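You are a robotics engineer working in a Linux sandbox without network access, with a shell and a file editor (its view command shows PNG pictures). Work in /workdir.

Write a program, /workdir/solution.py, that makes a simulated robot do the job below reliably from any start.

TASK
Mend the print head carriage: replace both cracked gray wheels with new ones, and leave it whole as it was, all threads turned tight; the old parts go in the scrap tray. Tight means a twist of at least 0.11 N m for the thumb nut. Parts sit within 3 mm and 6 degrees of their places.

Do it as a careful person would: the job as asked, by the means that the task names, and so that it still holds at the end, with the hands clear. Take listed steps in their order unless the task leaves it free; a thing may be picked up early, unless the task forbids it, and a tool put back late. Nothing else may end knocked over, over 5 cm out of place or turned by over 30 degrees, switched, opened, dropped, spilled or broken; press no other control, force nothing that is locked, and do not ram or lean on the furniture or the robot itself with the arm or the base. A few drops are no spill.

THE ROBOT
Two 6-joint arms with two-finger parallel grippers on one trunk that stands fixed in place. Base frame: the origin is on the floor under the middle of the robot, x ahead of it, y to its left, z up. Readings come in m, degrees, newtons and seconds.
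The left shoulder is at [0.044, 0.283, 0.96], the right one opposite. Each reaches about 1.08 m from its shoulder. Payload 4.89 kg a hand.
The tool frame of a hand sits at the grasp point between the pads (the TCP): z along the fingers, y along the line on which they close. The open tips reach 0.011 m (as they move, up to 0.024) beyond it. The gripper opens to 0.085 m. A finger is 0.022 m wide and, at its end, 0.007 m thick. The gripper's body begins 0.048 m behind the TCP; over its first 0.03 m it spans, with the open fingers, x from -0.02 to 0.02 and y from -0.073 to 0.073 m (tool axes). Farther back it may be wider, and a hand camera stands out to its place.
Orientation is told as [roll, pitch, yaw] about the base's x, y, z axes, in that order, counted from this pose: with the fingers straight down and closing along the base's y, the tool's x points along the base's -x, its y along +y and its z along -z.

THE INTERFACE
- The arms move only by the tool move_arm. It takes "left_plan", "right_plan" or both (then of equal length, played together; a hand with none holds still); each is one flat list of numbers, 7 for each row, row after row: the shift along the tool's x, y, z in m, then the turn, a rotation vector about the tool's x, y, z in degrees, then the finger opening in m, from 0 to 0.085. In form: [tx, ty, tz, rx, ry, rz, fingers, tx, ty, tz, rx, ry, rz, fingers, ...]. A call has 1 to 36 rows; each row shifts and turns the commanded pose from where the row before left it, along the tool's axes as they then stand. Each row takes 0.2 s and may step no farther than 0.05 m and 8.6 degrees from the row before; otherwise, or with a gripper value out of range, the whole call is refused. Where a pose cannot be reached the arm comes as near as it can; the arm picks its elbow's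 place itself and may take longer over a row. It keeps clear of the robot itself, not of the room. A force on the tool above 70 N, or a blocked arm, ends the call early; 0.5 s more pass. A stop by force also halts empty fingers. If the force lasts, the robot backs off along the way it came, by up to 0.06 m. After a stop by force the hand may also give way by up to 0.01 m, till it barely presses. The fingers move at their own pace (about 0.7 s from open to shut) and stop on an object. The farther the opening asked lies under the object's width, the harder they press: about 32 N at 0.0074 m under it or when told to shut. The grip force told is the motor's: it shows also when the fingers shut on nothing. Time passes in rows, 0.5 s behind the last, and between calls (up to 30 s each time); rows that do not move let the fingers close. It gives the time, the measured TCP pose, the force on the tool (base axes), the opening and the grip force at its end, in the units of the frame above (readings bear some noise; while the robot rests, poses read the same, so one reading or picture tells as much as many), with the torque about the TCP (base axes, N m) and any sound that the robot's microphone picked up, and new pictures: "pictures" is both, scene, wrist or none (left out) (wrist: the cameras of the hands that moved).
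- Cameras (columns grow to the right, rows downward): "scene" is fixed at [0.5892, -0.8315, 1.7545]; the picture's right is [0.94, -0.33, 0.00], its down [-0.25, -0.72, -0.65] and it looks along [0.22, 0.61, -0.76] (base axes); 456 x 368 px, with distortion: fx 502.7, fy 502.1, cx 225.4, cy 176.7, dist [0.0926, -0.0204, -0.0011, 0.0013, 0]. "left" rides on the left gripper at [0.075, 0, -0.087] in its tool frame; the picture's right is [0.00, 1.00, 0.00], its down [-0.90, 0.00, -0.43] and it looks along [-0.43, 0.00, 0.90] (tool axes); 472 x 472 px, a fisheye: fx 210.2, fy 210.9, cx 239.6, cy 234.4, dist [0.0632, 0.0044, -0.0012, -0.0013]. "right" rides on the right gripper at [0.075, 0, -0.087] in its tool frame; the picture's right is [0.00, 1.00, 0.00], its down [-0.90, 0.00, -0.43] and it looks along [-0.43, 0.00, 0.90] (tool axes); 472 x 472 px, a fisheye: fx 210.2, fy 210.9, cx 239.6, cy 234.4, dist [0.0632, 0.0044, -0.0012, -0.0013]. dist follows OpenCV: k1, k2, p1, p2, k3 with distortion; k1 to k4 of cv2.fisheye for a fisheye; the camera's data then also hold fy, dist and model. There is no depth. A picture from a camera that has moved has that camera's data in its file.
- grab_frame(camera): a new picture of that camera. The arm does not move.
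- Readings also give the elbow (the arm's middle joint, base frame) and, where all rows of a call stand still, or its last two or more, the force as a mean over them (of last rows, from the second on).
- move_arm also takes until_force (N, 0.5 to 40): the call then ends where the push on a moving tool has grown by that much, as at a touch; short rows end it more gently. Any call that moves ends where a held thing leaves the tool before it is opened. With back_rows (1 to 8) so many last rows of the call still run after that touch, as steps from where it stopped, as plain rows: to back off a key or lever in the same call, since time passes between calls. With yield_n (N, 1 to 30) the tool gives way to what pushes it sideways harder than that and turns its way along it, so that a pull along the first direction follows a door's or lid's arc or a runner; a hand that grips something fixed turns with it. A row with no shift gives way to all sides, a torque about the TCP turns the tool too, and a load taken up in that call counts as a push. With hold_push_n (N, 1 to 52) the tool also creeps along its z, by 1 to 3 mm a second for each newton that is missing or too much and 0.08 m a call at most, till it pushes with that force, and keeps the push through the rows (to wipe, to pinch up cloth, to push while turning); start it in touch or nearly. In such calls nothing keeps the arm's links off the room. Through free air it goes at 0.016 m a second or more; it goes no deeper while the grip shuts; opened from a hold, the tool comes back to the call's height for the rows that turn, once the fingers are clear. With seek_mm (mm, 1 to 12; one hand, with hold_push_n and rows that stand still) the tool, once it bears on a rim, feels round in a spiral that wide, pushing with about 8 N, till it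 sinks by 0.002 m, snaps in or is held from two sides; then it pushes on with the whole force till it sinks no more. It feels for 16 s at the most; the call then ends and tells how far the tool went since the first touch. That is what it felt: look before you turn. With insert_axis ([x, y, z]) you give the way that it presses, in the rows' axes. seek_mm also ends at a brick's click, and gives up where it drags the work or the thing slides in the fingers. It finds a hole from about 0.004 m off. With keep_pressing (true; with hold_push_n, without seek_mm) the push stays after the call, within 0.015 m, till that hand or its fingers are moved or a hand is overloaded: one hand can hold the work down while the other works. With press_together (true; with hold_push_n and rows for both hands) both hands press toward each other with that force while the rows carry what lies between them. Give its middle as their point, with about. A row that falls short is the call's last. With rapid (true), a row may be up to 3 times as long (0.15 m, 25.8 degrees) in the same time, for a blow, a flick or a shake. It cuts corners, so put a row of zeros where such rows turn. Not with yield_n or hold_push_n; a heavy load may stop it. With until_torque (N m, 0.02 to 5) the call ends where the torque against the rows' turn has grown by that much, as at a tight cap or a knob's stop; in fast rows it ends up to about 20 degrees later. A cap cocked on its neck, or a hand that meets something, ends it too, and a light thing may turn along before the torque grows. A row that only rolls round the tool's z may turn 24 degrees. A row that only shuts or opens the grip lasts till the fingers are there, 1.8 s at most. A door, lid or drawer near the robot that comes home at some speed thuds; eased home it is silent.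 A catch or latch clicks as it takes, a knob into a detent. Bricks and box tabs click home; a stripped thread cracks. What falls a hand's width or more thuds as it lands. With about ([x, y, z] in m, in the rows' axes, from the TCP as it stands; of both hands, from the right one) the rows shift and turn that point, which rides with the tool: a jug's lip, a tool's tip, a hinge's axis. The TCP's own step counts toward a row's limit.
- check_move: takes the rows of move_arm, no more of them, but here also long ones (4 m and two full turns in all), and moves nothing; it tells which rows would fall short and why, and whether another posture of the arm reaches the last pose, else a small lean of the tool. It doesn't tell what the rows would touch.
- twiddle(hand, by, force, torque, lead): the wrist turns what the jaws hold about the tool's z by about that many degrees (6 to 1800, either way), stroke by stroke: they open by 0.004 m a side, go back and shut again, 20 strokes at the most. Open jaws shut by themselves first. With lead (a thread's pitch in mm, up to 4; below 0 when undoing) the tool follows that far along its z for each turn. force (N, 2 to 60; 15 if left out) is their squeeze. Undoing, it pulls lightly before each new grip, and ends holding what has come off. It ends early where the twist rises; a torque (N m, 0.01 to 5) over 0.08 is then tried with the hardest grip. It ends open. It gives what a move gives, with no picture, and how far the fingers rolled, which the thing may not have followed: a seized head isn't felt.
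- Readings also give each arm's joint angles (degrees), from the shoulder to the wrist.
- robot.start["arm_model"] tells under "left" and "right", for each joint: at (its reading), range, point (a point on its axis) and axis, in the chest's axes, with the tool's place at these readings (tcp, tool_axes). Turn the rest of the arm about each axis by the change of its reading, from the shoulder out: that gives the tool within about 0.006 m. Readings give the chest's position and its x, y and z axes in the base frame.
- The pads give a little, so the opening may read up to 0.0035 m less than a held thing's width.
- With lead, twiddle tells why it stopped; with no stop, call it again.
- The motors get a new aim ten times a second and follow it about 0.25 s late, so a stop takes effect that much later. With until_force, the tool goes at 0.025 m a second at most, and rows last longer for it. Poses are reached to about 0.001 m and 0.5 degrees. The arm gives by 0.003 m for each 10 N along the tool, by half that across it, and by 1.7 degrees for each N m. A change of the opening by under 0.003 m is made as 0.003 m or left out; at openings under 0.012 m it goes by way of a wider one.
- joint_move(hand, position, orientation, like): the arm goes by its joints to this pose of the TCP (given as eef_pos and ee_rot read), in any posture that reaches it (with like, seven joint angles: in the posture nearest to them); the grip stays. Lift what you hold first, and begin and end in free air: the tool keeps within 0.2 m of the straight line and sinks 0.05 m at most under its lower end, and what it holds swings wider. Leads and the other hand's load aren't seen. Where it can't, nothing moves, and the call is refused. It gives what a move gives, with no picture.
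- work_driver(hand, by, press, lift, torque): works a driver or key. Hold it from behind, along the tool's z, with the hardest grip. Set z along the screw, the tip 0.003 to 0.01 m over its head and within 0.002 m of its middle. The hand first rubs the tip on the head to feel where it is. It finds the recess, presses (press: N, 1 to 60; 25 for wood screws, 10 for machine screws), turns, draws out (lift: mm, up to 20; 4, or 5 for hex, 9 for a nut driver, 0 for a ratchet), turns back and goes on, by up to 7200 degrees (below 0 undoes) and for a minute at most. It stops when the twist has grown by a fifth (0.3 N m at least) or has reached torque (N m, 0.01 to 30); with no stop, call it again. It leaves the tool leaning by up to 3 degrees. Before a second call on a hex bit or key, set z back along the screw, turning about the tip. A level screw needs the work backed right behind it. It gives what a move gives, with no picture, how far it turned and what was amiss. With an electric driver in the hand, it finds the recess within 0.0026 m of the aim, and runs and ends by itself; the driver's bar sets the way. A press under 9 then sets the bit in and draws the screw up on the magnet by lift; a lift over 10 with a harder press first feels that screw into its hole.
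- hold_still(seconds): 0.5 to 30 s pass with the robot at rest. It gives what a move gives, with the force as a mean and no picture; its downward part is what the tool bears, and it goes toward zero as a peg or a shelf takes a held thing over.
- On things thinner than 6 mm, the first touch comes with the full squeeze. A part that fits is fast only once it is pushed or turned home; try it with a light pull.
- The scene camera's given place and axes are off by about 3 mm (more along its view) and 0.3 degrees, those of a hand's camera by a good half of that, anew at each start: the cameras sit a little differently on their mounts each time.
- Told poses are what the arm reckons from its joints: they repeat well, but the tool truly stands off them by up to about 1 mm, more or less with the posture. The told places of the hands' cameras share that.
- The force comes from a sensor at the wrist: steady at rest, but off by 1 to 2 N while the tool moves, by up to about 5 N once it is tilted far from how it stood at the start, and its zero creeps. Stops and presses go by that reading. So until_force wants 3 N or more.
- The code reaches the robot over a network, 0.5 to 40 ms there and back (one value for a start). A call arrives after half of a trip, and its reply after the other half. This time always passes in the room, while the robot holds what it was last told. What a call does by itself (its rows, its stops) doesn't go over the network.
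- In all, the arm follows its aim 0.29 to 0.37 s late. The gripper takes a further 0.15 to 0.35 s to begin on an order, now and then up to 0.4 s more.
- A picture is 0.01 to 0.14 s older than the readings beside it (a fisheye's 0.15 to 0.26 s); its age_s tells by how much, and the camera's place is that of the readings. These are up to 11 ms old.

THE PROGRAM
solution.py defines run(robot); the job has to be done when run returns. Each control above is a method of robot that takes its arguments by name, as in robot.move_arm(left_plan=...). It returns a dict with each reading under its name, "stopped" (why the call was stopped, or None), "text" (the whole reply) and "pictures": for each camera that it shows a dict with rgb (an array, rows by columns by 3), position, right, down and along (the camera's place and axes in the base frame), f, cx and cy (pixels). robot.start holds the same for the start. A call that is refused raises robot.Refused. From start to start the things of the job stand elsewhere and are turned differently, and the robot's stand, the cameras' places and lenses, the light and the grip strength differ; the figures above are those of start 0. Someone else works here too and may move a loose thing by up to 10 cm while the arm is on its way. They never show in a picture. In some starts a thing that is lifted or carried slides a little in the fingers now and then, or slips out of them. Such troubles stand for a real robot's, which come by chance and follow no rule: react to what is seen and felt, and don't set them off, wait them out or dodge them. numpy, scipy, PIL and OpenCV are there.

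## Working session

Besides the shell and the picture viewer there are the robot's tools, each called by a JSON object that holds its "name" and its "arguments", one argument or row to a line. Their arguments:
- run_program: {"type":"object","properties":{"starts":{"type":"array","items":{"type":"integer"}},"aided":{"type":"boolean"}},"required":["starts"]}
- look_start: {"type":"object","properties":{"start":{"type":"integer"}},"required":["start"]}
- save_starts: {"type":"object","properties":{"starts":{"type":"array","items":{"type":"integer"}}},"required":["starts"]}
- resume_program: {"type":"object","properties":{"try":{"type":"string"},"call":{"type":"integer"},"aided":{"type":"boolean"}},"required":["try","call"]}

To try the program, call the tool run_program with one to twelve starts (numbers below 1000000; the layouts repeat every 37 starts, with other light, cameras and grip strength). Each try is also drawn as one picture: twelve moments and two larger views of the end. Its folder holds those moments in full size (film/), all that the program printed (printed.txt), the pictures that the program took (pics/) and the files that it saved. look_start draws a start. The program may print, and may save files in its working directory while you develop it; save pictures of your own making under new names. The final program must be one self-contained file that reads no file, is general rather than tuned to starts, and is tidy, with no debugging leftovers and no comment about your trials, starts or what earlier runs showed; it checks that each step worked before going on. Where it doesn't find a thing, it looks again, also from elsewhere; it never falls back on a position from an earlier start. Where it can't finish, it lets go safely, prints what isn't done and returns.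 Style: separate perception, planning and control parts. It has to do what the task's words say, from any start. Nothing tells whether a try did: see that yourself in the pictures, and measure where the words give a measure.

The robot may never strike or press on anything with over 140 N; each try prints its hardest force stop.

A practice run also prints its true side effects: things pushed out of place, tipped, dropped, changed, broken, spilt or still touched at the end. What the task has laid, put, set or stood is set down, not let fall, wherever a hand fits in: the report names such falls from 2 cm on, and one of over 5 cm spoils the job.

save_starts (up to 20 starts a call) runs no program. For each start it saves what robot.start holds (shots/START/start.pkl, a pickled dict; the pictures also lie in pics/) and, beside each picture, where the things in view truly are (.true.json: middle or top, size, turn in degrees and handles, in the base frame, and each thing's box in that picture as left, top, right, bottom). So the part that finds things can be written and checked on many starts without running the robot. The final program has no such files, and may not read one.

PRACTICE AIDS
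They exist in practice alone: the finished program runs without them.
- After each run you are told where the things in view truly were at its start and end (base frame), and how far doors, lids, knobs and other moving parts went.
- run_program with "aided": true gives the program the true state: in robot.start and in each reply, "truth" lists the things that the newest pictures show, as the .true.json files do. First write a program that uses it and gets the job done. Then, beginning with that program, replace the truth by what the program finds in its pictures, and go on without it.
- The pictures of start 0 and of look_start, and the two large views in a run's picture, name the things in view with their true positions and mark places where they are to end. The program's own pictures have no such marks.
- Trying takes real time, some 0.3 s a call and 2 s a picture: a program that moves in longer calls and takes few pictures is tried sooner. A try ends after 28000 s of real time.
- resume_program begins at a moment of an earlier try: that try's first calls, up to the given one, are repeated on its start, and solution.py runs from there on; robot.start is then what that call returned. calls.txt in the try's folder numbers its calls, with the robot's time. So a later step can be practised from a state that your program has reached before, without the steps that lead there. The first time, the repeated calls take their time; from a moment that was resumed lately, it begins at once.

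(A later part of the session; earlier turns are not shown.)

```bash
cd /workdir; mkdir -p dev; python3 -c "
import json,pickle,numpy as np
for i in range(37):
    t={}
    s=pickle.load(open(f'shots/{i}/start.pkl','rb'))
    T=json.load(open(f'shots/{i}/pics/000_scene.true.json'))['things']
    print('---',i,s['left_eef_pos'],s['right_eef_pos'],s['pictures']['scene']['position'],s['pictures']['scene']['rgb'].shape,s['pictures']['left']['rgb'].shape, s['chest position'])
    print('  '+' | '.join(f\"{x['name'][:9]} {x.get('centre',x.get('top'))} {x['size']} {x['yaw']}\" for x in T if x['name'] not in ('thumb nut','scrap tray inside')))
"
python3 -c "
import pickle,cv2,numpy as np
ims=[]
for i in range(12):
    s=pickle.load(open(f'/workdir/shots/{i}/start.pkl','rb'))
    ims.append(cv2.resize(s['pictures']['scene']['rgb'],(456,368)))
m=np.vstack([np.hstack(ims[r*4:r*4+4]) for r in range(3)])
cv2.imwrite('/workdir/dev/m.png',m[...,::-1])
s=pickle.load(open(f'/workdir/shots/0/start.pkl','rb'))
cv2.imwrite('/workdir/dev/z.png',cv2.resize(s['pictures']['scene']['rgb'][20:290,140:420,::-1],None,fx=4,fy=4,interpolation=cv2.INTER_CUBIC))
"
```

```text
--- 0 [0.653, 0.2145, 1.0221] [0.5678, -0.306, 1.0126] [ 0.5892 -0.8315  1.7545] (368, 456, 3) (472, 472, 3) [-0.0001, -0.0001, 0.9599]
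  print hea [0.835, -0.085, 0.769] [0.1, 0.086, 0.058] -93.0 | roller wh [0.754, 0.113, 0.745] [0.024, 0.024, 0.011] -133.0 | roller wh [0.866, 0.218, 0.745] [0.024, 0.024, 0.011] 111.0 | roller wh [0.815, -0.084, 0.764] [0.024, 0.024, 0.011] -93.0 | front pla [0.835, -0.085, 0.79] [0.073, 0.058, 0.019] -93.0 | cracked g [0.857, -0.058, 0.764] [0.024, 0.024, 0.011] -93.0 | cracked g [0.854, -0.114, 0.764] [0.024, 0.024, 0.011] -93.0 | scrap tra [0.84, -0.24, 0.751] [0.11, 0.085, 0.022] -90.0
--- 1 [0.5897, 0.501, 1.0228] [0.5581, -0.0549, 0.9888] [0.2166 0.7661 1.1302] (368, 456, 3) (472, 472, 3) [-0.0, -0.0, 0.9599]
  print hea [0.775, 0.24, 0.769] [0.1, 0.086, 0.058] -67.0 | brass spa [0.782, 0.273, 0.754] [0.012, 0.012, 0.009] -67.0 | roller wh [0.64, 0.278, 0.745] [0.024, 0.024, 0.011] -27.0 | aluminum  [0.782, 0.273, 0.775] [0.012, 0.012, 0.011] -67.0 | brass spa [0.804, 0.222, 0.754] [0.012, 0.012, 0.009] -67.0 | roller wh [0.824, 0.379, 0.745] [0.024, 0.024, 0.011] 76.0 | brass spa [0.756, 0.232, 0.754] [0.012, 0.012, 0.009] -67.0 | roller wh [0.756, 0.232, 0.764] [0.024, 0.024, 0.011] -67.0 | aluminum  [0.756, 0.232, 0.775] [0.012, 0.012, 0.011] -67.0 | front pla [0.775, 0.24, 0.79] [0.073, 0.058, 0.019] -67.0 | cracked g [0.782, 0.273, 0.764] [0.024, 0.024, 0.011] -67.0 | cracked g [0.804, 0.222, 0.764] [0.024, 0.024, 0.011] -67.0
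--- 2 [0.5514, 0.4053, 1.0372] [0.5604, -0.0089, 1.0518] [ 0.4591 -0.7342  1.7244] (368, 456, 3) (472, 472, 3) [0.0001, 0.0, 0.9601]
  print hea [0.745, 0.284, 0.769] [0.1, 0.086, 0.058] -96.0 | roller wh [0.882, 0.077, 0.745] [0.024, 0.024, 0.011] 11.0 | roller wh [0.904, 0.236, 0.745] [0.024, 0.024, 0.011] 20.0 | roller wh [0.724, 0.287, 0.764] [0.024, 0.024, 0.011] -96.0 | front pla [0.744, 0.284, 0.79] [0.073, 0.058, 0.019] -96.0 | cracked g [0.767, 0.31, 0.764] [0.024, 0.024, 0.011] -96.0 | cracked g [0.761, 0.254, 0.764] [0.024, 0.024, 0.011] -96.0 | scrap tra [0.769, 0.095, 0.751] [0.11, 0.085, 0.022] 44.0
--- 3 [0.6146, 0.4401, 1.0441] [0.6006, -0.1455, 0.9936] [ 0.8574 -0.6632  1.0502] (368, 456, 3) (472, 472, 3) [0.0002, 0.0, 0.96]
  print hea [0.66, 0.13, 0.769] [0.1, 0.086, 0.058] -61.0 | brass spa [0.664, 0.164, 0.754] [0.012, 0.012, 0.009] -61.0 | roller wh [0.81, 0.269, 0.745] [0.024, 0.024, 0.011] 52.0 | roller wh [0.633, 0.395, 0.745] [0.024, 0.024, 0.011] -95.0 | aluminum  [0.691, 0.115, 0.775] [0.012, 0.012, 0.011] -61.0 | roller wh [0.642, 0.12, 0.764] [0.024, 0.024, 0.011] -61.0 | aluminum  [0.642, 0.12, 0.775] [0.012, 0.012, 0.011] -61.0 | front pla [0.66, 0.13, 0.79] [0.073, 0.058, 0.019] -61.0 | cracked g [0.664, 0.164, 0.764] [0.024, 0.024, 0.011] -61.0 | cracked g [0.691, 0.115, 0.764] [0.024, 0.024, 0.011] -61.0 | scrap tra [0.79, -0.14, 0.751] [0.11, 0.085, 0.022] -90.0
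--- 4 [0.5606, 0.3556, 1.0206] [0.5424, -0.1403, 1.0294] [0.5425 0.6502 1.4992] (368, 456, 3) (472, 472, 3) [0.0002, -0.0, 0.96]
  print hea [0.899, 0.201, 0.769] [0.1, 0.086, 0.058] -97.0 | roller wh [0.762, 0.275, 0.745] [0.024, 0.024, 0.011] 50.0 | roller wh [0.82, 0.294, 0.745] [0.024, 0.024, 0.011] -155.0 | roller wh [0.878, 0.204, 0.764] [0.024, 0.024, 0.011] -97.0 | front pla [0.898, 0.201, 0.79] [0.073, 0.058, 0.019] -97.0 | cracked g [0.922, 0.227, 0.764] [0.024, 0.024, 0.011] -97.0 | scrap tra [0.755, 0.168, 0.751] [0.11, 0.085, 0.022] 114.0
--- 5 [0.622, 0.4102, 1.0366] [0.5224, -0.203, 1.0811] [ 0.5281 -0.724   1.0547] (368, 456, 3) (472, 472, 3) [-0.0, -0.0001, 0.9599]
  print hea [0.787, 0.125, 0.769] [0.1, 0.086, 0.058] -155.0 | brass spa [0.821, 0.118, 0.754] [0.012, 0.012, 0.009] -155.0 | roller wh [0.885, 0.511, 0.745] [0.024, 0.024, 0.011] -176.0 | aluminum  [0.821, 0.118, 0.775] [0.012, 0.012, 0.011] -155.0 | brass spa [0.77, 0.095, 0.754] [0.012, 0.012, 0.009] -155.0 | roller wh [0.753, 0.412, 0.745] [0.024, 0.024, 0.011] -168.0 | aluminum  [0.77, 0.095, 0.775] [0.012, 0.012, 0.011] -155.0 | roller wh [0.779, 0.143, 0.764] [0.024, 0.024, 0.011] -155.0 | front pla [0.787, 0.125, 0.79] [0.073, 0.058, 0.019] -155.0 | cracked g [0.821, 0.118, 0.764] [0.024, 0.024, 0.011] -155.0 | cracked g [0.77, 0.095, 0.764] [0.024, 0.024, 0.011] -155.0
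--- 6 [0.6887, 0.2784, 1.0256] [0.508, -0.2375, 1.0655] [ 0.1491 -0.5229  1.1123] (368, 456, 3) (472, 472, 3) [0.0001, -0.0001, 0.96]
  print hea [0.825, 0.055, 0.769] [0.1, 0.086, 0.058] -112.0 | brass spa [0.854, 0.073, 0.754] [0.012, 0.012, 0.009] -112.0 | roller wh [0.918, 0.336, 0.745] [0.024, 0.024, 0.011] 149.0 | brass spa [0.833, 0.021, 0.754] [0.012, 0.012, 0.009] -112.0 | roller wh [0.89, 0.214, 0.745] [0.024, 0.024, 0.011] -19.0 | aluminum  [0.833, 0.021, 0.775] [0.012, 0.012, 0.011] -112.0 | brass spa [0.806, 0.062, 0.754] [0.012, 0.012, 0.009] -112.0 | roller wh [0.806, 0.062, 0.764] [0.024, 0.024, 0.011] -112.0 | aluminum  [0.806, 0.062, 0.775] [0.012, 0.012, 0.011] -112.0 | front pla [0.824, 0.055, 0.79] [0.073, 0.058, 0.019] -112.0 | cracked g [0.854, 0.073, 0.764] [0.024, 0.024, 0.011] -112.0 | cracked g [0.833, 0.021, 0.764] [0.024, 0.024, 0.011] -112.0
--- 7 [0.5446, 0.4905, 1.0632] [0.609, -0.0634, 1.0373] [0.5851 0.6985 1.5845] (368, 456, 3) (472, 472, 3) [-0.0, -0.0002, 0.96]
  print hea [0.684, 0.253, 0.769] [0.1, 0.086, 0.058] -87.0 | roller wh [0.77, 0.351, 0.745] [0.024, 0.024, 0.011] -134.0 | roller wh [0.8, 0.451, 0.745] [0.024, 0.024, 0.011] -150.0 | roller wh [0.664, 0.252, 0.764] [0.024, 0.024, 0.011] -87.0 | front pla [0.684, 0.253, 0.79] [0.073, 0.058, 0.019] -87.0 | cracked g [0.703, 0.282, 0.764] [0.024, 0.024, 0.011] -87.0 | cracked g [0.706, 0.226, 0.764] [0.024, 0.024, 0.011] -87.0 | scrap tra [0.79, -0.04, 0.751] [0.11, 0.085, 0.022] -90.0
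--- 8 [0.5547, 0.2705, 1.0171] [0.5763, -0.1946, 0.9926] [ 0.5972 -0.5229  1.404 ] (368, 456, 3) (472, 472, 3) [-0.0001, 0.0, 0.9598]
  print hea [0.763, 0.114, 0.769] [0.1, 0.086, 0.058] -86.0 | roller wh [0.785, 0.284, 0.745] [0.024, 0.024, 0.011] -74.0 | roller wh [0.832, 0.321, 0.745] [0.024, 0.024, 0.011] 123.0 | aluminum  [0.784, 0.087, 0.775] [0.012, 0.012, 0.011] -86.0 | roller wh [0.742, 0.112, 0.764] [0.024, 0.024, 0.011] -86.0 | front pla [0.762, 0.113, 0.79] [0.073, 0.058, 0.019] -86.0 | cracked g [0.781, 0.143, 0.764] [0.024, 0.024, 0.011] -86.0 | cracked g [0.784, 0.087, 0.764] [0.024, 0.024, 0.011] -86.0
--- 9 [0.5031, 0.3393, 1.0443] [0.6632, -0.1402, 0.9841] [0.1168 0.5281 1.1945] (368, 456, 3) (472, 472, 3) [0.0001, -0.0001, 0.9601]
  print hea [0.786, 0.245, 0.769] [0.1, 0.086, 0.058] -44.0 | brass spa [0.78, 0.279, 0.754] [0.012, 0.012, 0.009] -44.0 | roller wh [0.695, 0.081, 0.745] [0.024, 0.024, 0.011] -169.0 | aluminum  [0.78, 0.279, 0.775] [0.012, 0.012, 0.011] -44.0 | roller wh [0.773, 0.378, 0.745] [0.024, 0.024, 0.011] -26.0 | brass spa [0.772, 0.23, 0.754] [0.012, 0.012, 0.009] -44.0 | roller wh [0.772, 0.23, 0.764] [0.024, 0.024, 0.011] -44.0 | aluminum  [0.772, 0.23, 0.775] [0.012, 0.012, 0.011] -44.0 | front pla [0.786, 0.245, 0.79] [0.073, 0.058, 0.019] -44.0 | cracked g [0.78, 0.279, 0.764] [0.024, 0.024, 0.011] -44.0 | cracked g [0.82, 0.24, 0.764] [0.024, 0.024, 0.011] -44.0 | scrap tra [0.79, -0.09, 0.751] [0.11, 0.085, 0.022] -90.0
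--- 10 [0.6385, 0.3497, 1.0463] [0.6669, -0.2324, 1.0618] [0.6906 0.8198 1.1648] (368, 456, 3) (472, 472, 3) [-0.0, -0.0, 0.96]
  print hea [0.823, 0.07, 0.769] [0.1, 0.086, 0.058] -69.0 | brass spa [0.831, 0.104, 0.754] [0.012, 0.012, 0.009] -69.0 | roller wh [0.976, 0.252, 0.745] [0.024, 0.024, 0.011] 88.0 | aluminum  [0.831, 0.104, 0.775] [0.012, 0.012, 0.011] -69.0 | roller wh [0.872, 0.211, 0.745] [0.024, 0.024, 0.011] 157.0 | brass spa [0.804, 0.063, 0.754] [0.012, 0.012, 0.009] -69.0 | roller wh [0.804, 0.063, 0.764] [0.024, 0.024, 0.011] -69.0 | aluminum  [0.804, 0.063, 0.775] [0.012, 0.012, 0.011] -69.0 | front pla [0.823, 0.07, 0.79] [0.073, 0.058, 0.019] -69.0 | cracked g [0.831, 0.104, 0.764] [0.024, 0.024, 0.011] -69.0 | cracked g [0.851, 0.051, 0.764] [0.024, 0.024, 0.011] -69.0 | scrap tra [0.89, -0.19, 0.751] [0.11, 0.085, 0.022] -90.0
--- 11 [0.5529, 0.0906, 1.0044] [0.5792, -0.4192, 1.0798] [ 0.1481 -0.7342  1.1153] (368, 456, 3) (472, 472, 3) [0.0002, 0.0, 0.96]
  print hea [0.711, -0.089, 0.769] [0.1, 0.086, 0.058] -162.0 | brass spa [0.744, -0.099, 0.754] [0.012, 0.012, 0.009] -162.0 | roller wh [0.766, 0.161, 0.745] [0.024, 0.024, 0.011] -126.0 | aluminum  [0.744, -0.099, 0.775] [0.012, 0.012, 0.011] -162.0 | brass spa [0.691, -0.116, 0.754] [0.012, 0.012, 0.009] -162.0 | roller wh [0.869, 0.051, 0.745] [0.024, 0.024, 0.011] -24.0 | aluminum  [0.691, -0.116, 0.775] [0.012, 0.012, 0.011] -162.0 | brass spa [0.705, -0.069, 0.754] [0.012, 0.012, 0.009] -162.0 | roller wh [0.705, -0.069, 0.764] [0.024, 0.024, 0.011] -162.0 | front pla [0.711, -0.088, 0.79] [0.073, 0.058, 0.019] -162.0 | cracked g [0.744, -0.099, 0.764] [0.024, 0.024, 0.011] -162.0 | cracked g [0.691, -0.116, 0.764] [0.024, 0.024, 0.011] -162.0
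--- 12 [0.4926, 0.561, 0.9812] [0.4683, 0.0785, 1.0639] [ 0.6282 -0.429   1.5194] (368, 456, 3) (472, 472, 3) [0.0001, -0.0001, 0.9599]
  print hea [0.78, 0.466, 0.769] [0.1, 0.086, 0.058] -75.0 | roller wh [0.664, 0.189, 0.745] [0.024, 0.024, 0.011] -133.0 | roller wh [0.643, -0.007, 0.745] [0.024, 0.024, 0.011] -97.0 | roller wh [0.76, 0.461, 0.764] [0.024, 0.024, 0.011] -75.0 | front pla [0.779, 0.466, 0.79] [0.073, 0.058, 0.019] -75.0 | cracked g [0.792, 0.498, 0.764] [0.024, 0.024, 0.011] -75.0 | cracked g [0.806, 0.444, 0.764] [0.024, 0.024, 0.011] -75.0
--- 13 [0.5971, 0.5094, 1.029] [0.5461, -0.126, 0.9857] [0.3919 0.8937 1.148 ] (368, 456, 3) (472, 472, 3) [-0.0, 0.0001, 0.9601]
  print hea [0.676, 0.203, 0.769] [0.1, 0.086, 0.058] -25.0 | roller wh [0.748, 0.052, 0.745] [0.024, 0.024, 0.011] -146.0 | aluminum  [0.66, 0.233, 0.775] [0.012, 0.012, 0.011] -25.0 | roller wh [0.783, 0.459, 0.745] [0.024, 0.024, 0.011] 75.0 | roller wh [0.668, 0.185, 0.764] [0.024, 0.024, 0.011] -25.0 | front pla [0.676, 0.203, 0.79] [0.073, 0.058, 0.019] -25.0 | cracked g [0.66, 0.233, 0.764] [0.024, 0.024, 0.011] -25.0 | cracked g [0.71, 0.21, 0.764] [0.024, 0.024, 0.011] -25.0 | scrap tra [0.79, -0.09, 0.751] [0.11, 0.085, 0.022] -90.0
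--- 14 [0.5786, 0.2298, 1.0209] [0.6527, -0.1958, 0.9774] [0.2979 0.6933 1.1776] (368, 456, 3) (472, 472, 3) [-0.0, -0.0, 0.9599]
  print hea [0.727, 0.005, 0.769] [0.1, 0.086, 0.058] -23.0 | brass spa [0.709, 0.035, 0.754] [0.012, 0.012, 0.009] -23.0 | roller wh [0.768, 0.32, 0.745] [0.024, 0.024, 0.011] -100.0 | aluminum  [0.709, 0.035, 0.775] [0.012, 0.012, 0.011] -23.0 | brass spa [0.761, 0.012, 0.754] [0.012, 0.012, 0.009] -23.0 | roller wh [0.883, 0.253, 0.745] [0.024, 0.024, 0.011] -117.0 | roller wh [0.719, -0.014, 0.764] [0.024, 0.024, 0.011] -23.0 | front pla [0.727, 0.005, 0.79] [0.073, 0.058, 0.019] -23.0 | cracked g [0.709, 0.035, 0.764] [0.024, 0.024, 0.011] -23.0 | cracked g [0.761, 0.012, 0.764] [0.024, 0.024, 0.011] -23.0 | scrap tra [0.867, 0.054, 0.751] [0.11, 0.085, 0.022] -84.0
--- 15 [0.5987, 0.1952, 0.9799] [0.6892, -0.4173, 1.0551] [ 0.3191 -0.7886  1.0491] (368, 456, 3) (472, 472, 3) [0.0, 0.0001, 0.9599]
  print hea [0.762, -0.041, 0.769] [0.1, 0.086, 0.058] -43.0 | brass spa [0.756, -0.007, 0.754] [0.012, 0.012, 0.009] -43.0 | roller wh [0.861, 0.184, 0.745] [0.024, 0.024, 0.011] -121.0 | brass spa [0.797, -0.045, 0.754] [0.012, 0.012, 0.009] -43.0 | roller wh [0.94, 0.163, 0.745] [0.024, 0.024, 0.011] 132.0 | aluminum  [0.797, -0.045, 0.775] [0.012, 0.012, 0.011] -43.0 | brass spa [0.748, -0.056, 0.754] [0.012, 0.012, 0.009] -43.0 | roller wh [0.748, -0.056, 0.764] [0.024, 0.024, 0.011] -43.0 | aluminum  [0.748, -0.056, 0.775] [0.012, 0.012, 0.011] -43.0 | front pla [0.762, -0.041, 0.79] [0.073, 0.058, 0.019] -43.0 | cracked g [0.756, -0.007, 0.764] [0.024, 0.024, 0.011] -43.0 | cracked g [0.797, -0.045, 0.764] [0.024, 0.024, 0.011] -43.0
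--- 16 [0.628, 0.3464, 1.0306] [0.5379, -0.1565, 1.0798] [ 0.5489 -0.9337  1.4829] (368, 456, 3) (472, 472, 3) [0.0, 0.0001, 0.9601]
  print hea [0.773, 0.07, 0.769] [0.1, 0.086, 0.058] -98.0 | roller wh [0.924, 0.175, 0.745] [0.024, 0.024, 0.011] -133.0 | roller wh [0.729, 0.276, 0.745] [0.024, 0.024, 0.011] -14.0 | roller wh [0.753, 0.073, 0.764] [0.024, 0.024, 0.011] -98.0 | front pla [0.773, 0.07, 0.79] [0.073, 0.058, 0.019] -98.0 | cracked g [0.797, 0.096, 0.764] [0.024, 0.024, 0.011] -98.0 | cracked g [0.789, 0.04, 0.764] [0.024, 0.024, 0.011] -98.0
--- 17 [0.5685, 0.5612, 1.0404] [0.5564, -0.0637, 1.0692] [0.3186 0.9518 1.1135] (368, 456, 3) (472, 472, 3) [0.0, 0.0001, 0.9601]
  print hea [0.902, 0.357, 0.769] [0.1, 0.086, 0.058] -128.0 | brass spa [0.935, 0.367, 0.754] [0.012, 0.012, 0.009] -128.0 | roller wh [0.803, 0.364, 0.745] [0.024, 0.024, 0.011] 30.0 | aluminum  [0.935, 0.367, 0.775] [0.012, 0.012, 0.011] -128.0 | brass spa [0.9, 0.322, 0.754] [0.012, 0.012, 0.009] -128.0 | roller wh [0.835, 0.478, 0.745] [0.024, 0.024, 0.011] 114.0 | brass spa [0.885, 0.369, 0.754] [0.012, 0.012, 0.009] -128.0 | roller wh [0.885, 0.369, 0.764] [0.024, 0.024, 0.011] -128.0 | aluminum  [0.885, 0.369, 0.775] [0.012, 0.012, 0.011] -128.0 | front pla [0.901, 0.357, 0.79] [0.073, 0.058, 0.019] -128.0 | cracked g [0.935, 0.367, 0.764] [0.024, 0.024, 0.011] -128.0 | cracked g [0.9, 0.322, 0.764] [0.024, 0.024, 0.011] -128.0
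--- 18 [0.5211, 0.3961, 1.0007] [0.6587, -0.1816, 1.0267] [0.4327 0.5403 1.5579] (368, 456, 3) (472, 472, 3) [-0.0001, -0.0002, 0.9599]
  print hea [0.861, 0.169, 0.769] [0.1, 0.086, 0.058] -93.0 | roller wh [0.761, 0.346, 0.745] [0.024, 0.024, 0.011] 102.0 | roller wh [0.968, 0.211, 0.745] [0.024, 0.024, 0.011] 102.0 | roller wh [0.84, 0.17, 0.764] [0.024, 0.024, 0.011] -93.0 | front pla [0.861, 0.169, 0.79] [0.073, 0.058, 0.019] -93.0 | cracked g [0.882, 0.196, 0.764] [0.024, 0.024, 0.011] -93.0 | cracked g [0.879, 0.14, 0.764] [0.024, 0.024, 0.011] -93.0 | scrap tra [0.89, -0.09, 0.751] [0.11, 0.085, 0.022] -90.0
--- 19 [0.3999, 0.4804, 1.0186] [0.5591, 0.0402, 0.9848] [0.135  0.8498 1.0657] (368, 456, 3) (472, 472, 3) [0.0002, -0.0001, 0.9597]
  print hea [0.887, 0.465, 0.769] [0.1, 0.086, 0.058] -113.0 | brass spa [0.917, 0.483, 0.754] [0.012, 0.012, 0.009] -113.0 | roller wh [0.965, 0.328, 0.745] [0.024, 0.024, 0.011] -51.0 | aluminum  [0.917, 0.483, 0.775] [0.012, 0.012, 0.011] -113.0 | brass spa [0.895, 0.432, 0.754] [0.012, 0.012, 0.009] -113.0 | roller wh [0.805, 0.122, 0.745] [0.024, 0.024, 0.011] 19.0 | aluminum  [0.895, 0.432, 0.775] [0.012, 0.012, 0.011] -113.0 | brass spa [0.868, 0.473, 0.754] [0.012, 0.012, 0.009] -113.0 | roller wh [0.868, 0.473, 0.764] [0.024, 0.024, 0.011] -113.0 | aluminum  [0.868, 0.473, 0.775] [0.012, 0.012, 0.011] -113.0 | front pla [0.887, 0.465, 0.79] [0.073, 0.058, 0.019] -113.0 | cracked g [0.917, 0.483, 0.764] [0.024, 0.024, 0.011] -113.0 | cracked g [0.895, 0.432, 0.764] [0.024, 0.024, 0.011] -113.0
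--- 20 [0.6113, 0.3451, 1.0636] [0.5373, -0.1575, 1.0584] [0.877  0.9015 1.2635] (368, 456, 3) (472, 472, 3) [0.0001, 0.0001, 0.9601]
  print hea [0.832, 0.183, 0.769] [0.1, 0.086, 0.058] -117.0 | roller wh [1.005, -0.041, 0.745] [0.024, 0.024, 0.011] 133.0 | aluminum  [0.862, 0.199, 0.775] [0.012, 0.012, 0.011] -117.0 | roller wh [0.912, 0.344, 0.745] [0.024, 0.024, 0.011] -169.0 | roller wh [0.814, 0.192, 0.764] [0.024, 0.024, 0.011] -117.0 | aluminum  [0.814, 0.192, 0.775] [0.012, 0.012, 0.011] -117.0 | front pla [0.832, 0.183, 0.79] [0.073, 0.058, 0.019] -117.0 | cracked g [0.862, 0.199, 0.764] [0.024, 0.024, 0.011] -117.0
--- 21 [0.4888, 0.4456, 1.085] [0.6516, -0.1418, 0.9954] [0.5709 0.897  1.3498] (368, 456, 3) (472, 472, 3) [0.0002, -0.0, 0.96]
  print hea [0.791, 0.255, 0.769] [0.1, 0.086, 0.058] -110.0 | roller wh [0.661, 0.169, 0.745] [0.024, 0.024, 0.011] 102.0 | aluminum  [0.819, 0.274, 0.775] [0.012, 0.012, 0.011] -110.0 | roller wh [0.824, 0.032, 0.745] [0.024, 0.024, 0.011] 19.0 | roller wh [0.771, 0.262, 0.764] [0.024, 0.024, 0.011] -110.0 | aluminum  [0.771, 0.262, 0.775] [0.012, 0.012, 0.011] -110.0 | front pla [0.79, 0.255, 0.79] [0.073, 0.058, 0.019] -110.0 | cracked g [0.819, 0.274, 0.764] [0.024, 0.024, 0.011] -110.0 | cracked g [0.8, 0.222, 0.764] [0.024, 0.024, 0.011] -110.0 | scrap tra [0.708, 0.048, 0.751] [0.11, 0.085, 0.022] 172.0
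--- 22 [0.6295, 0.4624, 1.0099] [0.5493, -0.1143, 1.0349] [ 0.3    -0.499   1.0515] (368, 456, 3) (472, 472, 3) [-0.0001, 0.0, 0.96]
  print hea [0.857, 0.223, 0.769] [0.1, 0.086, 0.058] -52.0 | brass spa [0.856, 0.257, 0.754] [0.012, 0.012, 0.009] -52.0 | roller wh [0.967, 0.416, 0.745] [0.024, 0.024, 0.011] -3.0 | brass spa [0.89, 0.213, 0.754] [0.012, 0.012, 0.009] -52.0 | roller wh [0.911, 0.451, 0.745] [0.024, 0.024, 0.011] -44.0 | aluminum  [0.89, 0.213, 0.775] [0.012, 0.012, 0.011] -52.0 | brass spa [0.841, 0.21, 0.754] [0.012, 0.012, 0.009] -52.0 | roller wh [0.841, 0.21, 0.764] [0.024, 0.024, 0.011] -52.0 | aluminum  [0.841, 0.21, 0.775] [0.012, 0.012, 0.011] -52.0 | front pla [0.857, 0.223, 0.79] [0.073, 0.058, 0.019] -52.0 | cracked g [0.856, 0.257, 0.764] [0.024, 0.024, 0.011] -52.0 | cracked g [0.89, 0.213, 0.764] [0.024, 0.024, 0.011] -52.0
--- 23 [0.5974, 0.3457, 0.9827] [0.5479, -0.1201, 1.0251] [0.638  0.8481 1.2514] (368, 456, 3) (472, 472, 3) [0.0001, 0.0, 0.9602]
  print hea [0.855, 0.17, 0.769] [0.1, 0.086, 0.058] -72.0 | brass spa [0.866, 0.203, 0.754] [0.012, 0.012, 0.009] -72.0 | roller wh [0.964, 0.39, 0.745] [0.024, 0.024, 0.011] 169.0 | aluminum  [0.866, 0.203, 0.775] [0.012, 0.012, 0.011] -72.0 | roller wh [0.977, 0.162, 0.745] [0.024, 0.024, 0.011] 77.0 | brass spa [0.835, 0.164, 0.754] [0.012, 0.012, 0.009] -72.0 | roller wh [0.835, 0.164, 0.764] [0.024, 0.024, 0.011] -72.0 | aluminum  [0.835, 0.164, 0.775] [0.012, 0.012, 0.011] -72.0 | front pla [0.855, 0.17, 0.79] [0.073, 0.058, 0.019] -72.0 | cracked g [0.866, 0.203, 0.764] [0.024, 0.024, 0.011] -72.0
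--- 24 [0.6198, 0.3681, 1.0687] [0.5663, -0.2466, 1.0158] [ 0.7436 -0.6228  1.4153] (368, 456, 3) (472, 472, 3) [0.0001, -0.0001, 0.96]
  print hea [0.843, 0.082, 0.769] [0.1, 0.086, 0.058] -133.0 | roller wh [0.807, 0.326, 0.745] [0.024, 0.024, 0.011] -111.0 | roller wh [0.835, 0.46, 0.745] [0.024, 0.024, 0.011] -37.0 | aluminum  [0.838, 0.048, 0.775] [0.012, 0.012, 0.011] -133.0 | roller wh [0.828, 0.096, 0.764] [0.024, 0.024, 0.011] -133.0 | front pla [0.843, 0.082, 0.79] [0.073, 0.058, 0.019] -133.0 | cracked g [0.876, 0.089, 0.764] [0.024, 0.024, 0.011] -133.0 | cracked g [0.838, 0.048, 0.764] [0.024, 0.024, 0.011] -133.0 | scrap tra [0.84, -0.09, 0.751] [0.11, 0.085, 0.022] -90.0
--- 25 [0.6815, 0.3798, 1.0385] [0.6989, -0.281, 1.025] [0.2213 0.6802 1.081 ] (368, 456, 3) (472, 472, 3) [0.0001, 0.0001, 0.9599]
  print hea [0.726, 0.059, 0.769] [0.1, 0.086, 0.058] -101.0 | brass spa [0.751, 0.083, 0.754] [0.012, 0.012, 0.009] -101.0 | roller wh [0.938, 0.175, 0.745] [0.024, 0.024, 0.011] -123.0 | aluminum  [0.751, 0.083, 0.775] [0.012, 0.012, 0.011] -101.0 | roller wh [0.907, 0.099, 0.745] [0.024, 0.024, 0.011] 86.0 | brass spa [0.706, 0.063, 0.754] [0.012, 0.012, 0.009] -101.0 | roller wh [0.706, 0.063, 0.764] [0.024, 0.024, 0.011] -101.0 | aluminum  [0.706, 0.063, 0.775] [0.012, 0.012, 0.011] -101.0 | front pla [0.726, 0.059, 0.79] [0.073, 0.058, 0.019] -101.0 | cracked g [0.751, 0.083, 0.764] [0.024, 0.024, 0.011] -101.0 | cracked g [0.741, 0.028, 0.764] [0.024, 0.024, 0.011] -101.0 | scrap tra [0.903, -0.044, 0.751] [0.11, 0.085, 0.022] 24.0
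--- 26 [0.4698, 0.4485, 1.0829] [0.5599, 0.0165, 1.0606] [0.0371 0.6503 1.0725] (368, 456, 3) (472, 472, 3) [-0.0002, -0.0001, 0.96]
  print hea [0.79, 0.371, 0.769] [0.1, 0.086, 0.058] -109.0 | brass spa [0.818, 0.391, 0.754] [0.012, 0.012, 0.009] -109.0 | roller wh [0.78, 0.217, 0.745] [0.024, 0.024, 0.011] -114.0 | aluminum  [0.818, 0.391, 0.775] [0.012, 0.012, 0.011] -109.0 | brass spa [0.799, 0.338, 0.754] [0.012, 0.012, 0.009] -109.0 | roller wh [0.912, 0.105, 0.745] [0.024, 0.024, 0.011] 137.0 | aluminum  [0.799, 0.338, 0.775] [0.012, 0.012, 0.011] -109.0 | brass spa [0.77, 0.378, 0.754] [0.012, 0.012, 0.009] -109.0 | roller wh [0.77, 0.378, 0.764] [0.024, 0.024, 0.011] -109.0 | aluminum  [0.77, 0.378, 0.775] [0.012, 0.012, 0.011] -109.0 | front pla [0.789, 0.371, 0.79] [0.073, 0.058, 0.019] -109.0 | cracked g [0.818, 0.391, 0.764] [0.024, 0.024, 0.011] -109.0 | cracked g [0.799, 0.338, 0.764] [0.024, 0.024, 0.011] -109.0
--- 27 [0.6144, 0.349, 0.999] [0.6487, -0.3223, 0.9979] [ 0.7819 -0.6241  1.5046] (368, 456, 3) (472, 472, 3) [-0.0001, 0.0001, 0.9601]
  print hea [0.847, 0.032, 0.769] [0.1, 0.086, 0.058] -7.0 | roller wh [0.808, 0.305, 0.745] [0.024, 0.024, 0.011] 48.0 | roller wh [0.905, 0.257, 0.745] [0.024, 0.024, 0.011] -100.0 | roller wh [0.845, 0.011, 0.764] [0.024, 0.024, 0.011] -7.0 | front pla [0.847, 0.032, 0.79] [0.073, 0.058, 0.019] -7.0 | cracked g [0.821, 0.055, 0.764] [0.024, 0.024, 0.011] -7.0 | cracked g [0.877, 0.049, 0.764] [0.024, 0.024, 0.011] -7.0
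--- 28 [0.5235, 0.1997, 1.0703] [0.6172, -0.29, 1.0304] [ 0.1699 -0.5622  1.0861] (368, 456, 3) (472, 472, 3) [-0.0002, 0.0, 0.9602]
  print hea [0.808, 0.002, 0.769] [0.1, 0.086, 0.058] -53.0 | brass spa [0.807, 0.036, 0.754] [0.012, 0.012, 0.009] -53.0 | roller wh [0.779, 0.269, 0.745] [0.024, 0.024, 0.011] -71.0 | aluminum  [0.807, 0.036, 0.775] [0.012, 0.012, 0.011] -53.0 | brass spa [0.841, -0.008, 0.754] [0.012, 0.012, 0.009] -53.0 | roller wh [0.902, 0.382, 0.745] [0.024, 0.024, 0.011] -19.0 | aluminum  [0.841, -0.008, 0.775] [0.012, 0.012, 0.011] -53.0 | brass spa [0.792, -0.011, 0.754] [0.012, 0.012, 0.009] -53.0 | roller wh [0.792, -0.011, 0.764] [0.024, 0.024, 0.011] -53.0 | aluminum  [0.792, -0.011, 0.775] [0.012, 0.012, 0.011] -53.0 | front pla [0.808, 0.002, 0.79] [0.073, 0.058, 0.019] -53.0 | cracked g [0.807, 0.036, 0.764] [0.024, 0.024, 0.011] -53.0 | cracked g [0.841, -0.008, 0.764] [0.024, 0.024, 0.011] -53.0
--- 29 [0.5695, 0.4322, 1.0651] [0.6908, -0.2148, 0.9961] [0.4753 1.0895 1.5764] (368, 456, 3) (472, 472, 3) [-0.0, 0.0, 0.9598]
  print hea [0.827, 0.142, 0.769] [0.1, 0.086, 0.058] -6.0 | roller wh [0.796, 0.236, 0.745] [0.024, 0.024, 0.011] 112.0 | roller wh [0.92, 0.244, 0.745] [0.024, 0.024, 0.011] -113.0 | roller wh [0.825, 0.122, 0.764] [0.024, 0.024, 0.011] -6.0 | front pla [0.827, 0.142, 0.79] [0.073, 0.058, 0.019] -6.0 | cracked g [0.801, 0.165, 0.764] [0.024, 0.024, 0.011] -6.0 | cracked g [0.857, 0.159, 0.764] [0.024, 0.024, 0.011] -6.0 | scrap tra [0.84, -0.04, 0.751] [0.11, 0.085, 0.022] -90.0
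--- 30 [0.6055, 0.4181, 1.069] [0.56, -0.0129, 1.0798] [0.092  0.7246 1.1779] (368, 456, 3) (472, 472, 3) [-0.0001, -0.0, 0.9599]
  print hea [0.682, 0.226, 0.769] [0.1, 0.086, 0.058] -115.0 | brass spa [0.712, 0.243, 0.754] [0.012, 0.012, 0.009] -115.0 | roller wh [0.796, 0.307, 0.745] [0.024, 0.024, 0.011] 124.0 | aluminum  [0.712, 0.243, 0.775] [0.012, 0.012, 0.011] -115.0 | brass spa [0.688, 0.192, 0.754] [0.012, 0.012, 0.009] -115.0 | roller wh [0.683, 0.475, 0.745] [0.024, 0.024, 0.011] 37.0 | brass spa [0.663, 0.235, 0.754] [0.012, 0.012, 0.009] -115.0 | roller wh [0.663, 0.235, 0.764] [0.024, 0.024, 0.011] -115.0 | aluminum  [0.663, 0.235, 0.775] [0.012, 0.012, 0.011] -115.0 | front pla [0.682, 0.226, 0.79] [0.073, 0.058, 0.019] -115.0 | cracked g [0.712, 0.243, 0.764] [0.024, 0.024, 0.011] -115.0 | cracked g [0.688, 0.192, 0.764] [0.024, 0.024, 0.011] -115.0
--- 31 [0.6156, 0.3486, 0.9862] [0.5343, -0.1679, 1.0617] [ 0.2397 -0.5584  1.0503] (368, 456, 3) (472, 472, 3) [0.0, 0.0, 0.96]
  print hea [0.676, 0.077, 0.769] [0.1, 0.086, 0.058] -114.0 | roller wh [0.796, 0.207, 0.745] [0.024, 0.024, 0.011] 52.0 | brass spa [0.683, 0.044, 0.754] [0.012, 0.012, 0.009] -114.0 | roller wh [0.653, 0.259, 0.745] [0.024, 0.024, 0.011] -75.0 | aluminum  [0.683, 0.044, 0.775] [0.012, 0.012, 0.011] -114.0 | brass spa [0.658, 0.086, 0.754] [0.012, 0.012, 0.009] -114.0 | roller wh [0.658, 0.086, 0.764] [0.024, 0.024, 0.011] -114.0 | aluminum  [0.658, 0.086, 0.775] [0.012, 0.012, 0.011] -114.0 | front pla [0.676, 0.078, 0.79] [0.073, 0.058, 0.019] -114.0 | cracked g [0.706, 0.095, 0.764] [0.024, 0.024, 0.011] -114.0 | cracked g [0.683, 0.044, 0.764] [0.024, 0.024, 0.011] -114.0 | scrap tra [0.79, -0.14, 0.751] [0.11, 0.085, 0.022] -90.0
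--- 32 [0.4704, 0.4013, 1.039] [0.5588, -0.0465, 1.0234] [0.4544 0.6233 1.5286] (368, 456, 3) (472, 472, 3) [-0.0, 0.0, 0.9599]
  print hea [0.744, 0.314, 0.769] [0.1, 0.086, 0.058] -133.0 | roller wh [0.644, 0.047, 0.745] [0.024, 0.024, 0.011] -165.0 | roller wh [0.78, 0.21, 0.745] [0.024, 0.024, 0.011] -87.0 | roller wh [0.729, 0.328, 0.764] [0.024, 0.024, 0.011] -133.0 | front pla [0.743, 0.314, 0.79] [0.073, 0.058, 0.019] -133.0 | cracked g [0.777, 0.321, 0.764] [0.024, 0.024, 0.011] -133.0 | cracked g [0.739, 0.28, 0.764] [0.024, 0.024, 0.011] -133.0 | scrap tra [0.783, 0.04, 0.751] [0.11, 0.085, 0.022] 74.0
--- 33 [0.5695, 0.2532, 0.9852] [0.6208, -0.1794, 1.0514] [0.8346 0.8121 1.3814] (368, 456, 3) (472, 472, 3) [0.0001, -0.0001, 0.9601]
  print hea [0.761, 0.071, 0.769] [0.1, 0.086, 0.058] -84.0 | roller wh [0.904, 0.304, 0.745] [0.024, 0.024, 0.011] -49.0 | roller wh [0.876, 0.422, 0.745] [0.024, 0.024, 0.011] 65.0 | roller wh [0.741, 0.068, 0.764] [0.024, 0.024, 0.011] -84.0 | front pla [0.761, 0.07, 0.79] [0.073, 0.058, 0.019] -84.0 | cracked g [0.778, 0.1, 0.764] [0.024, 0.024, 0.011] -84.0 | cracked g [0.784, 0.045, 0.764] [0.024, 0.024, 0.011] -84.0 | scrap tra [0.84, -0.09, 0.751] [0.11, 0.085, 0.022] -90.0
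--- 34 [0.6055, 0.4085, 1.0784] [0.5427, -0.14, 1.029] [0.5391 0.7416 1.4052] (368, 456, 3) (472, 472, 3) [0.0001, 0.0001, 0.96]
  print hea [0.769, 0.232, 0.769] [0.1, 0.086, 0.058] -57.0 | roller wh [0.859, 0.042, 0.745] [0.024, 0.024, 0.011] -31.0 | roller wh [0.915, 0.189, 0.745] [0.024, 0.024, 0.011] 43.0 | roller wh [0.752, 0.221, 0.764] [0.024, 0.024, 0.011] -57.0 | front pla [0.769, 0.232, 0.79] [0.073, 0.058, 0.019] -57.0 | cracked g [0.771, 0.267, 0.764] [0.024, 0.024, 0.011] -57.0 | cracked g [0.801, 0.22, 0.764] [0.024, 0.024, 0.011] -57.0 | scrap tra [0.89, -0.14, 0.751] [0.11, 0.085, 0.022] -90.0
--- 35 [0.6373, 0.4476, 1.0527] [0.6411, -0.1757, 1.063] [ 0.6343 -0.5805  1.331 ] (368, 456, 3) (472, 472, 3) [0.0001, 0.0, 0.96]
  print hea [0.908, 0.129, 0.769] [0.1, 0.086, 0.058] -123.0 | roller wh [0.895, 0.288, 0.745] [0.024, 0.024, 0.011] 73.0 | roller wh [0.942, 0.372, 0.745] [0.024, 0.024, 0.011] -150.0 | aluminum  [0.91, 0.094, 0.775] [0.012, 0.012, 0.011] -123.0 | roller wh [0.891, 0.14, 0.764] [0.024, 0.024, 0.011] -123.0 | front pla [0.908, 0.129, 0.79] [0.073, 0.058, 0.019] -123.0 | cracked g [0.941, 0.141, 0.764] [0.024, 0.024, 0.011] -123.0 | cracked g [0.91, 0.094, 0.764] [0.024, 0.024, 0.011] -123.0 | scrap tra [0.813, -0.006, 0.751] [0.11, 0.085, 0.022] 5.0
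--- 36 [0.5124, 0.2273, 1.0828] [0.6836, -0.3988, 1.0518] [ 0.5201 -0.8434  1.2067] (368, 456, 3) (472, 472, 3) [-0.0, -0.0, 0.96]
  print hea [0.728, -0.013, 0.769] [0.1, 0.086, 0.058] -45.0 | roller wh [0.79, 0.106, 0.745] [0.024, 0.024, 0.011] -5.0 | roller wh [0.921, 0.314, 0.745] [0.024, 0.024, 0.011] -52.0 | aluminum  [0.762, -0.019, 0.775] [0.012, 0.012, 0.011] -45.0 | roller wh [0.713, -0.028, 0.764] [0.024, 0.024, 0.011] -45.0 | aluminum  [0.713, -0.028, 0.775] [0.012, 0.012, 0.011] -45.0 | front pla [0.727, -0.013, 0.79] [0.073, 0.058, 0.019] -45.0 | cracked g [0.762, -0.019, 0.764] [0.024, 0.024, 0.011] -45.0 | scrap tra [0.84, -0.24, 0.751] [0.11, 0.085, 0.022] -90.0
```

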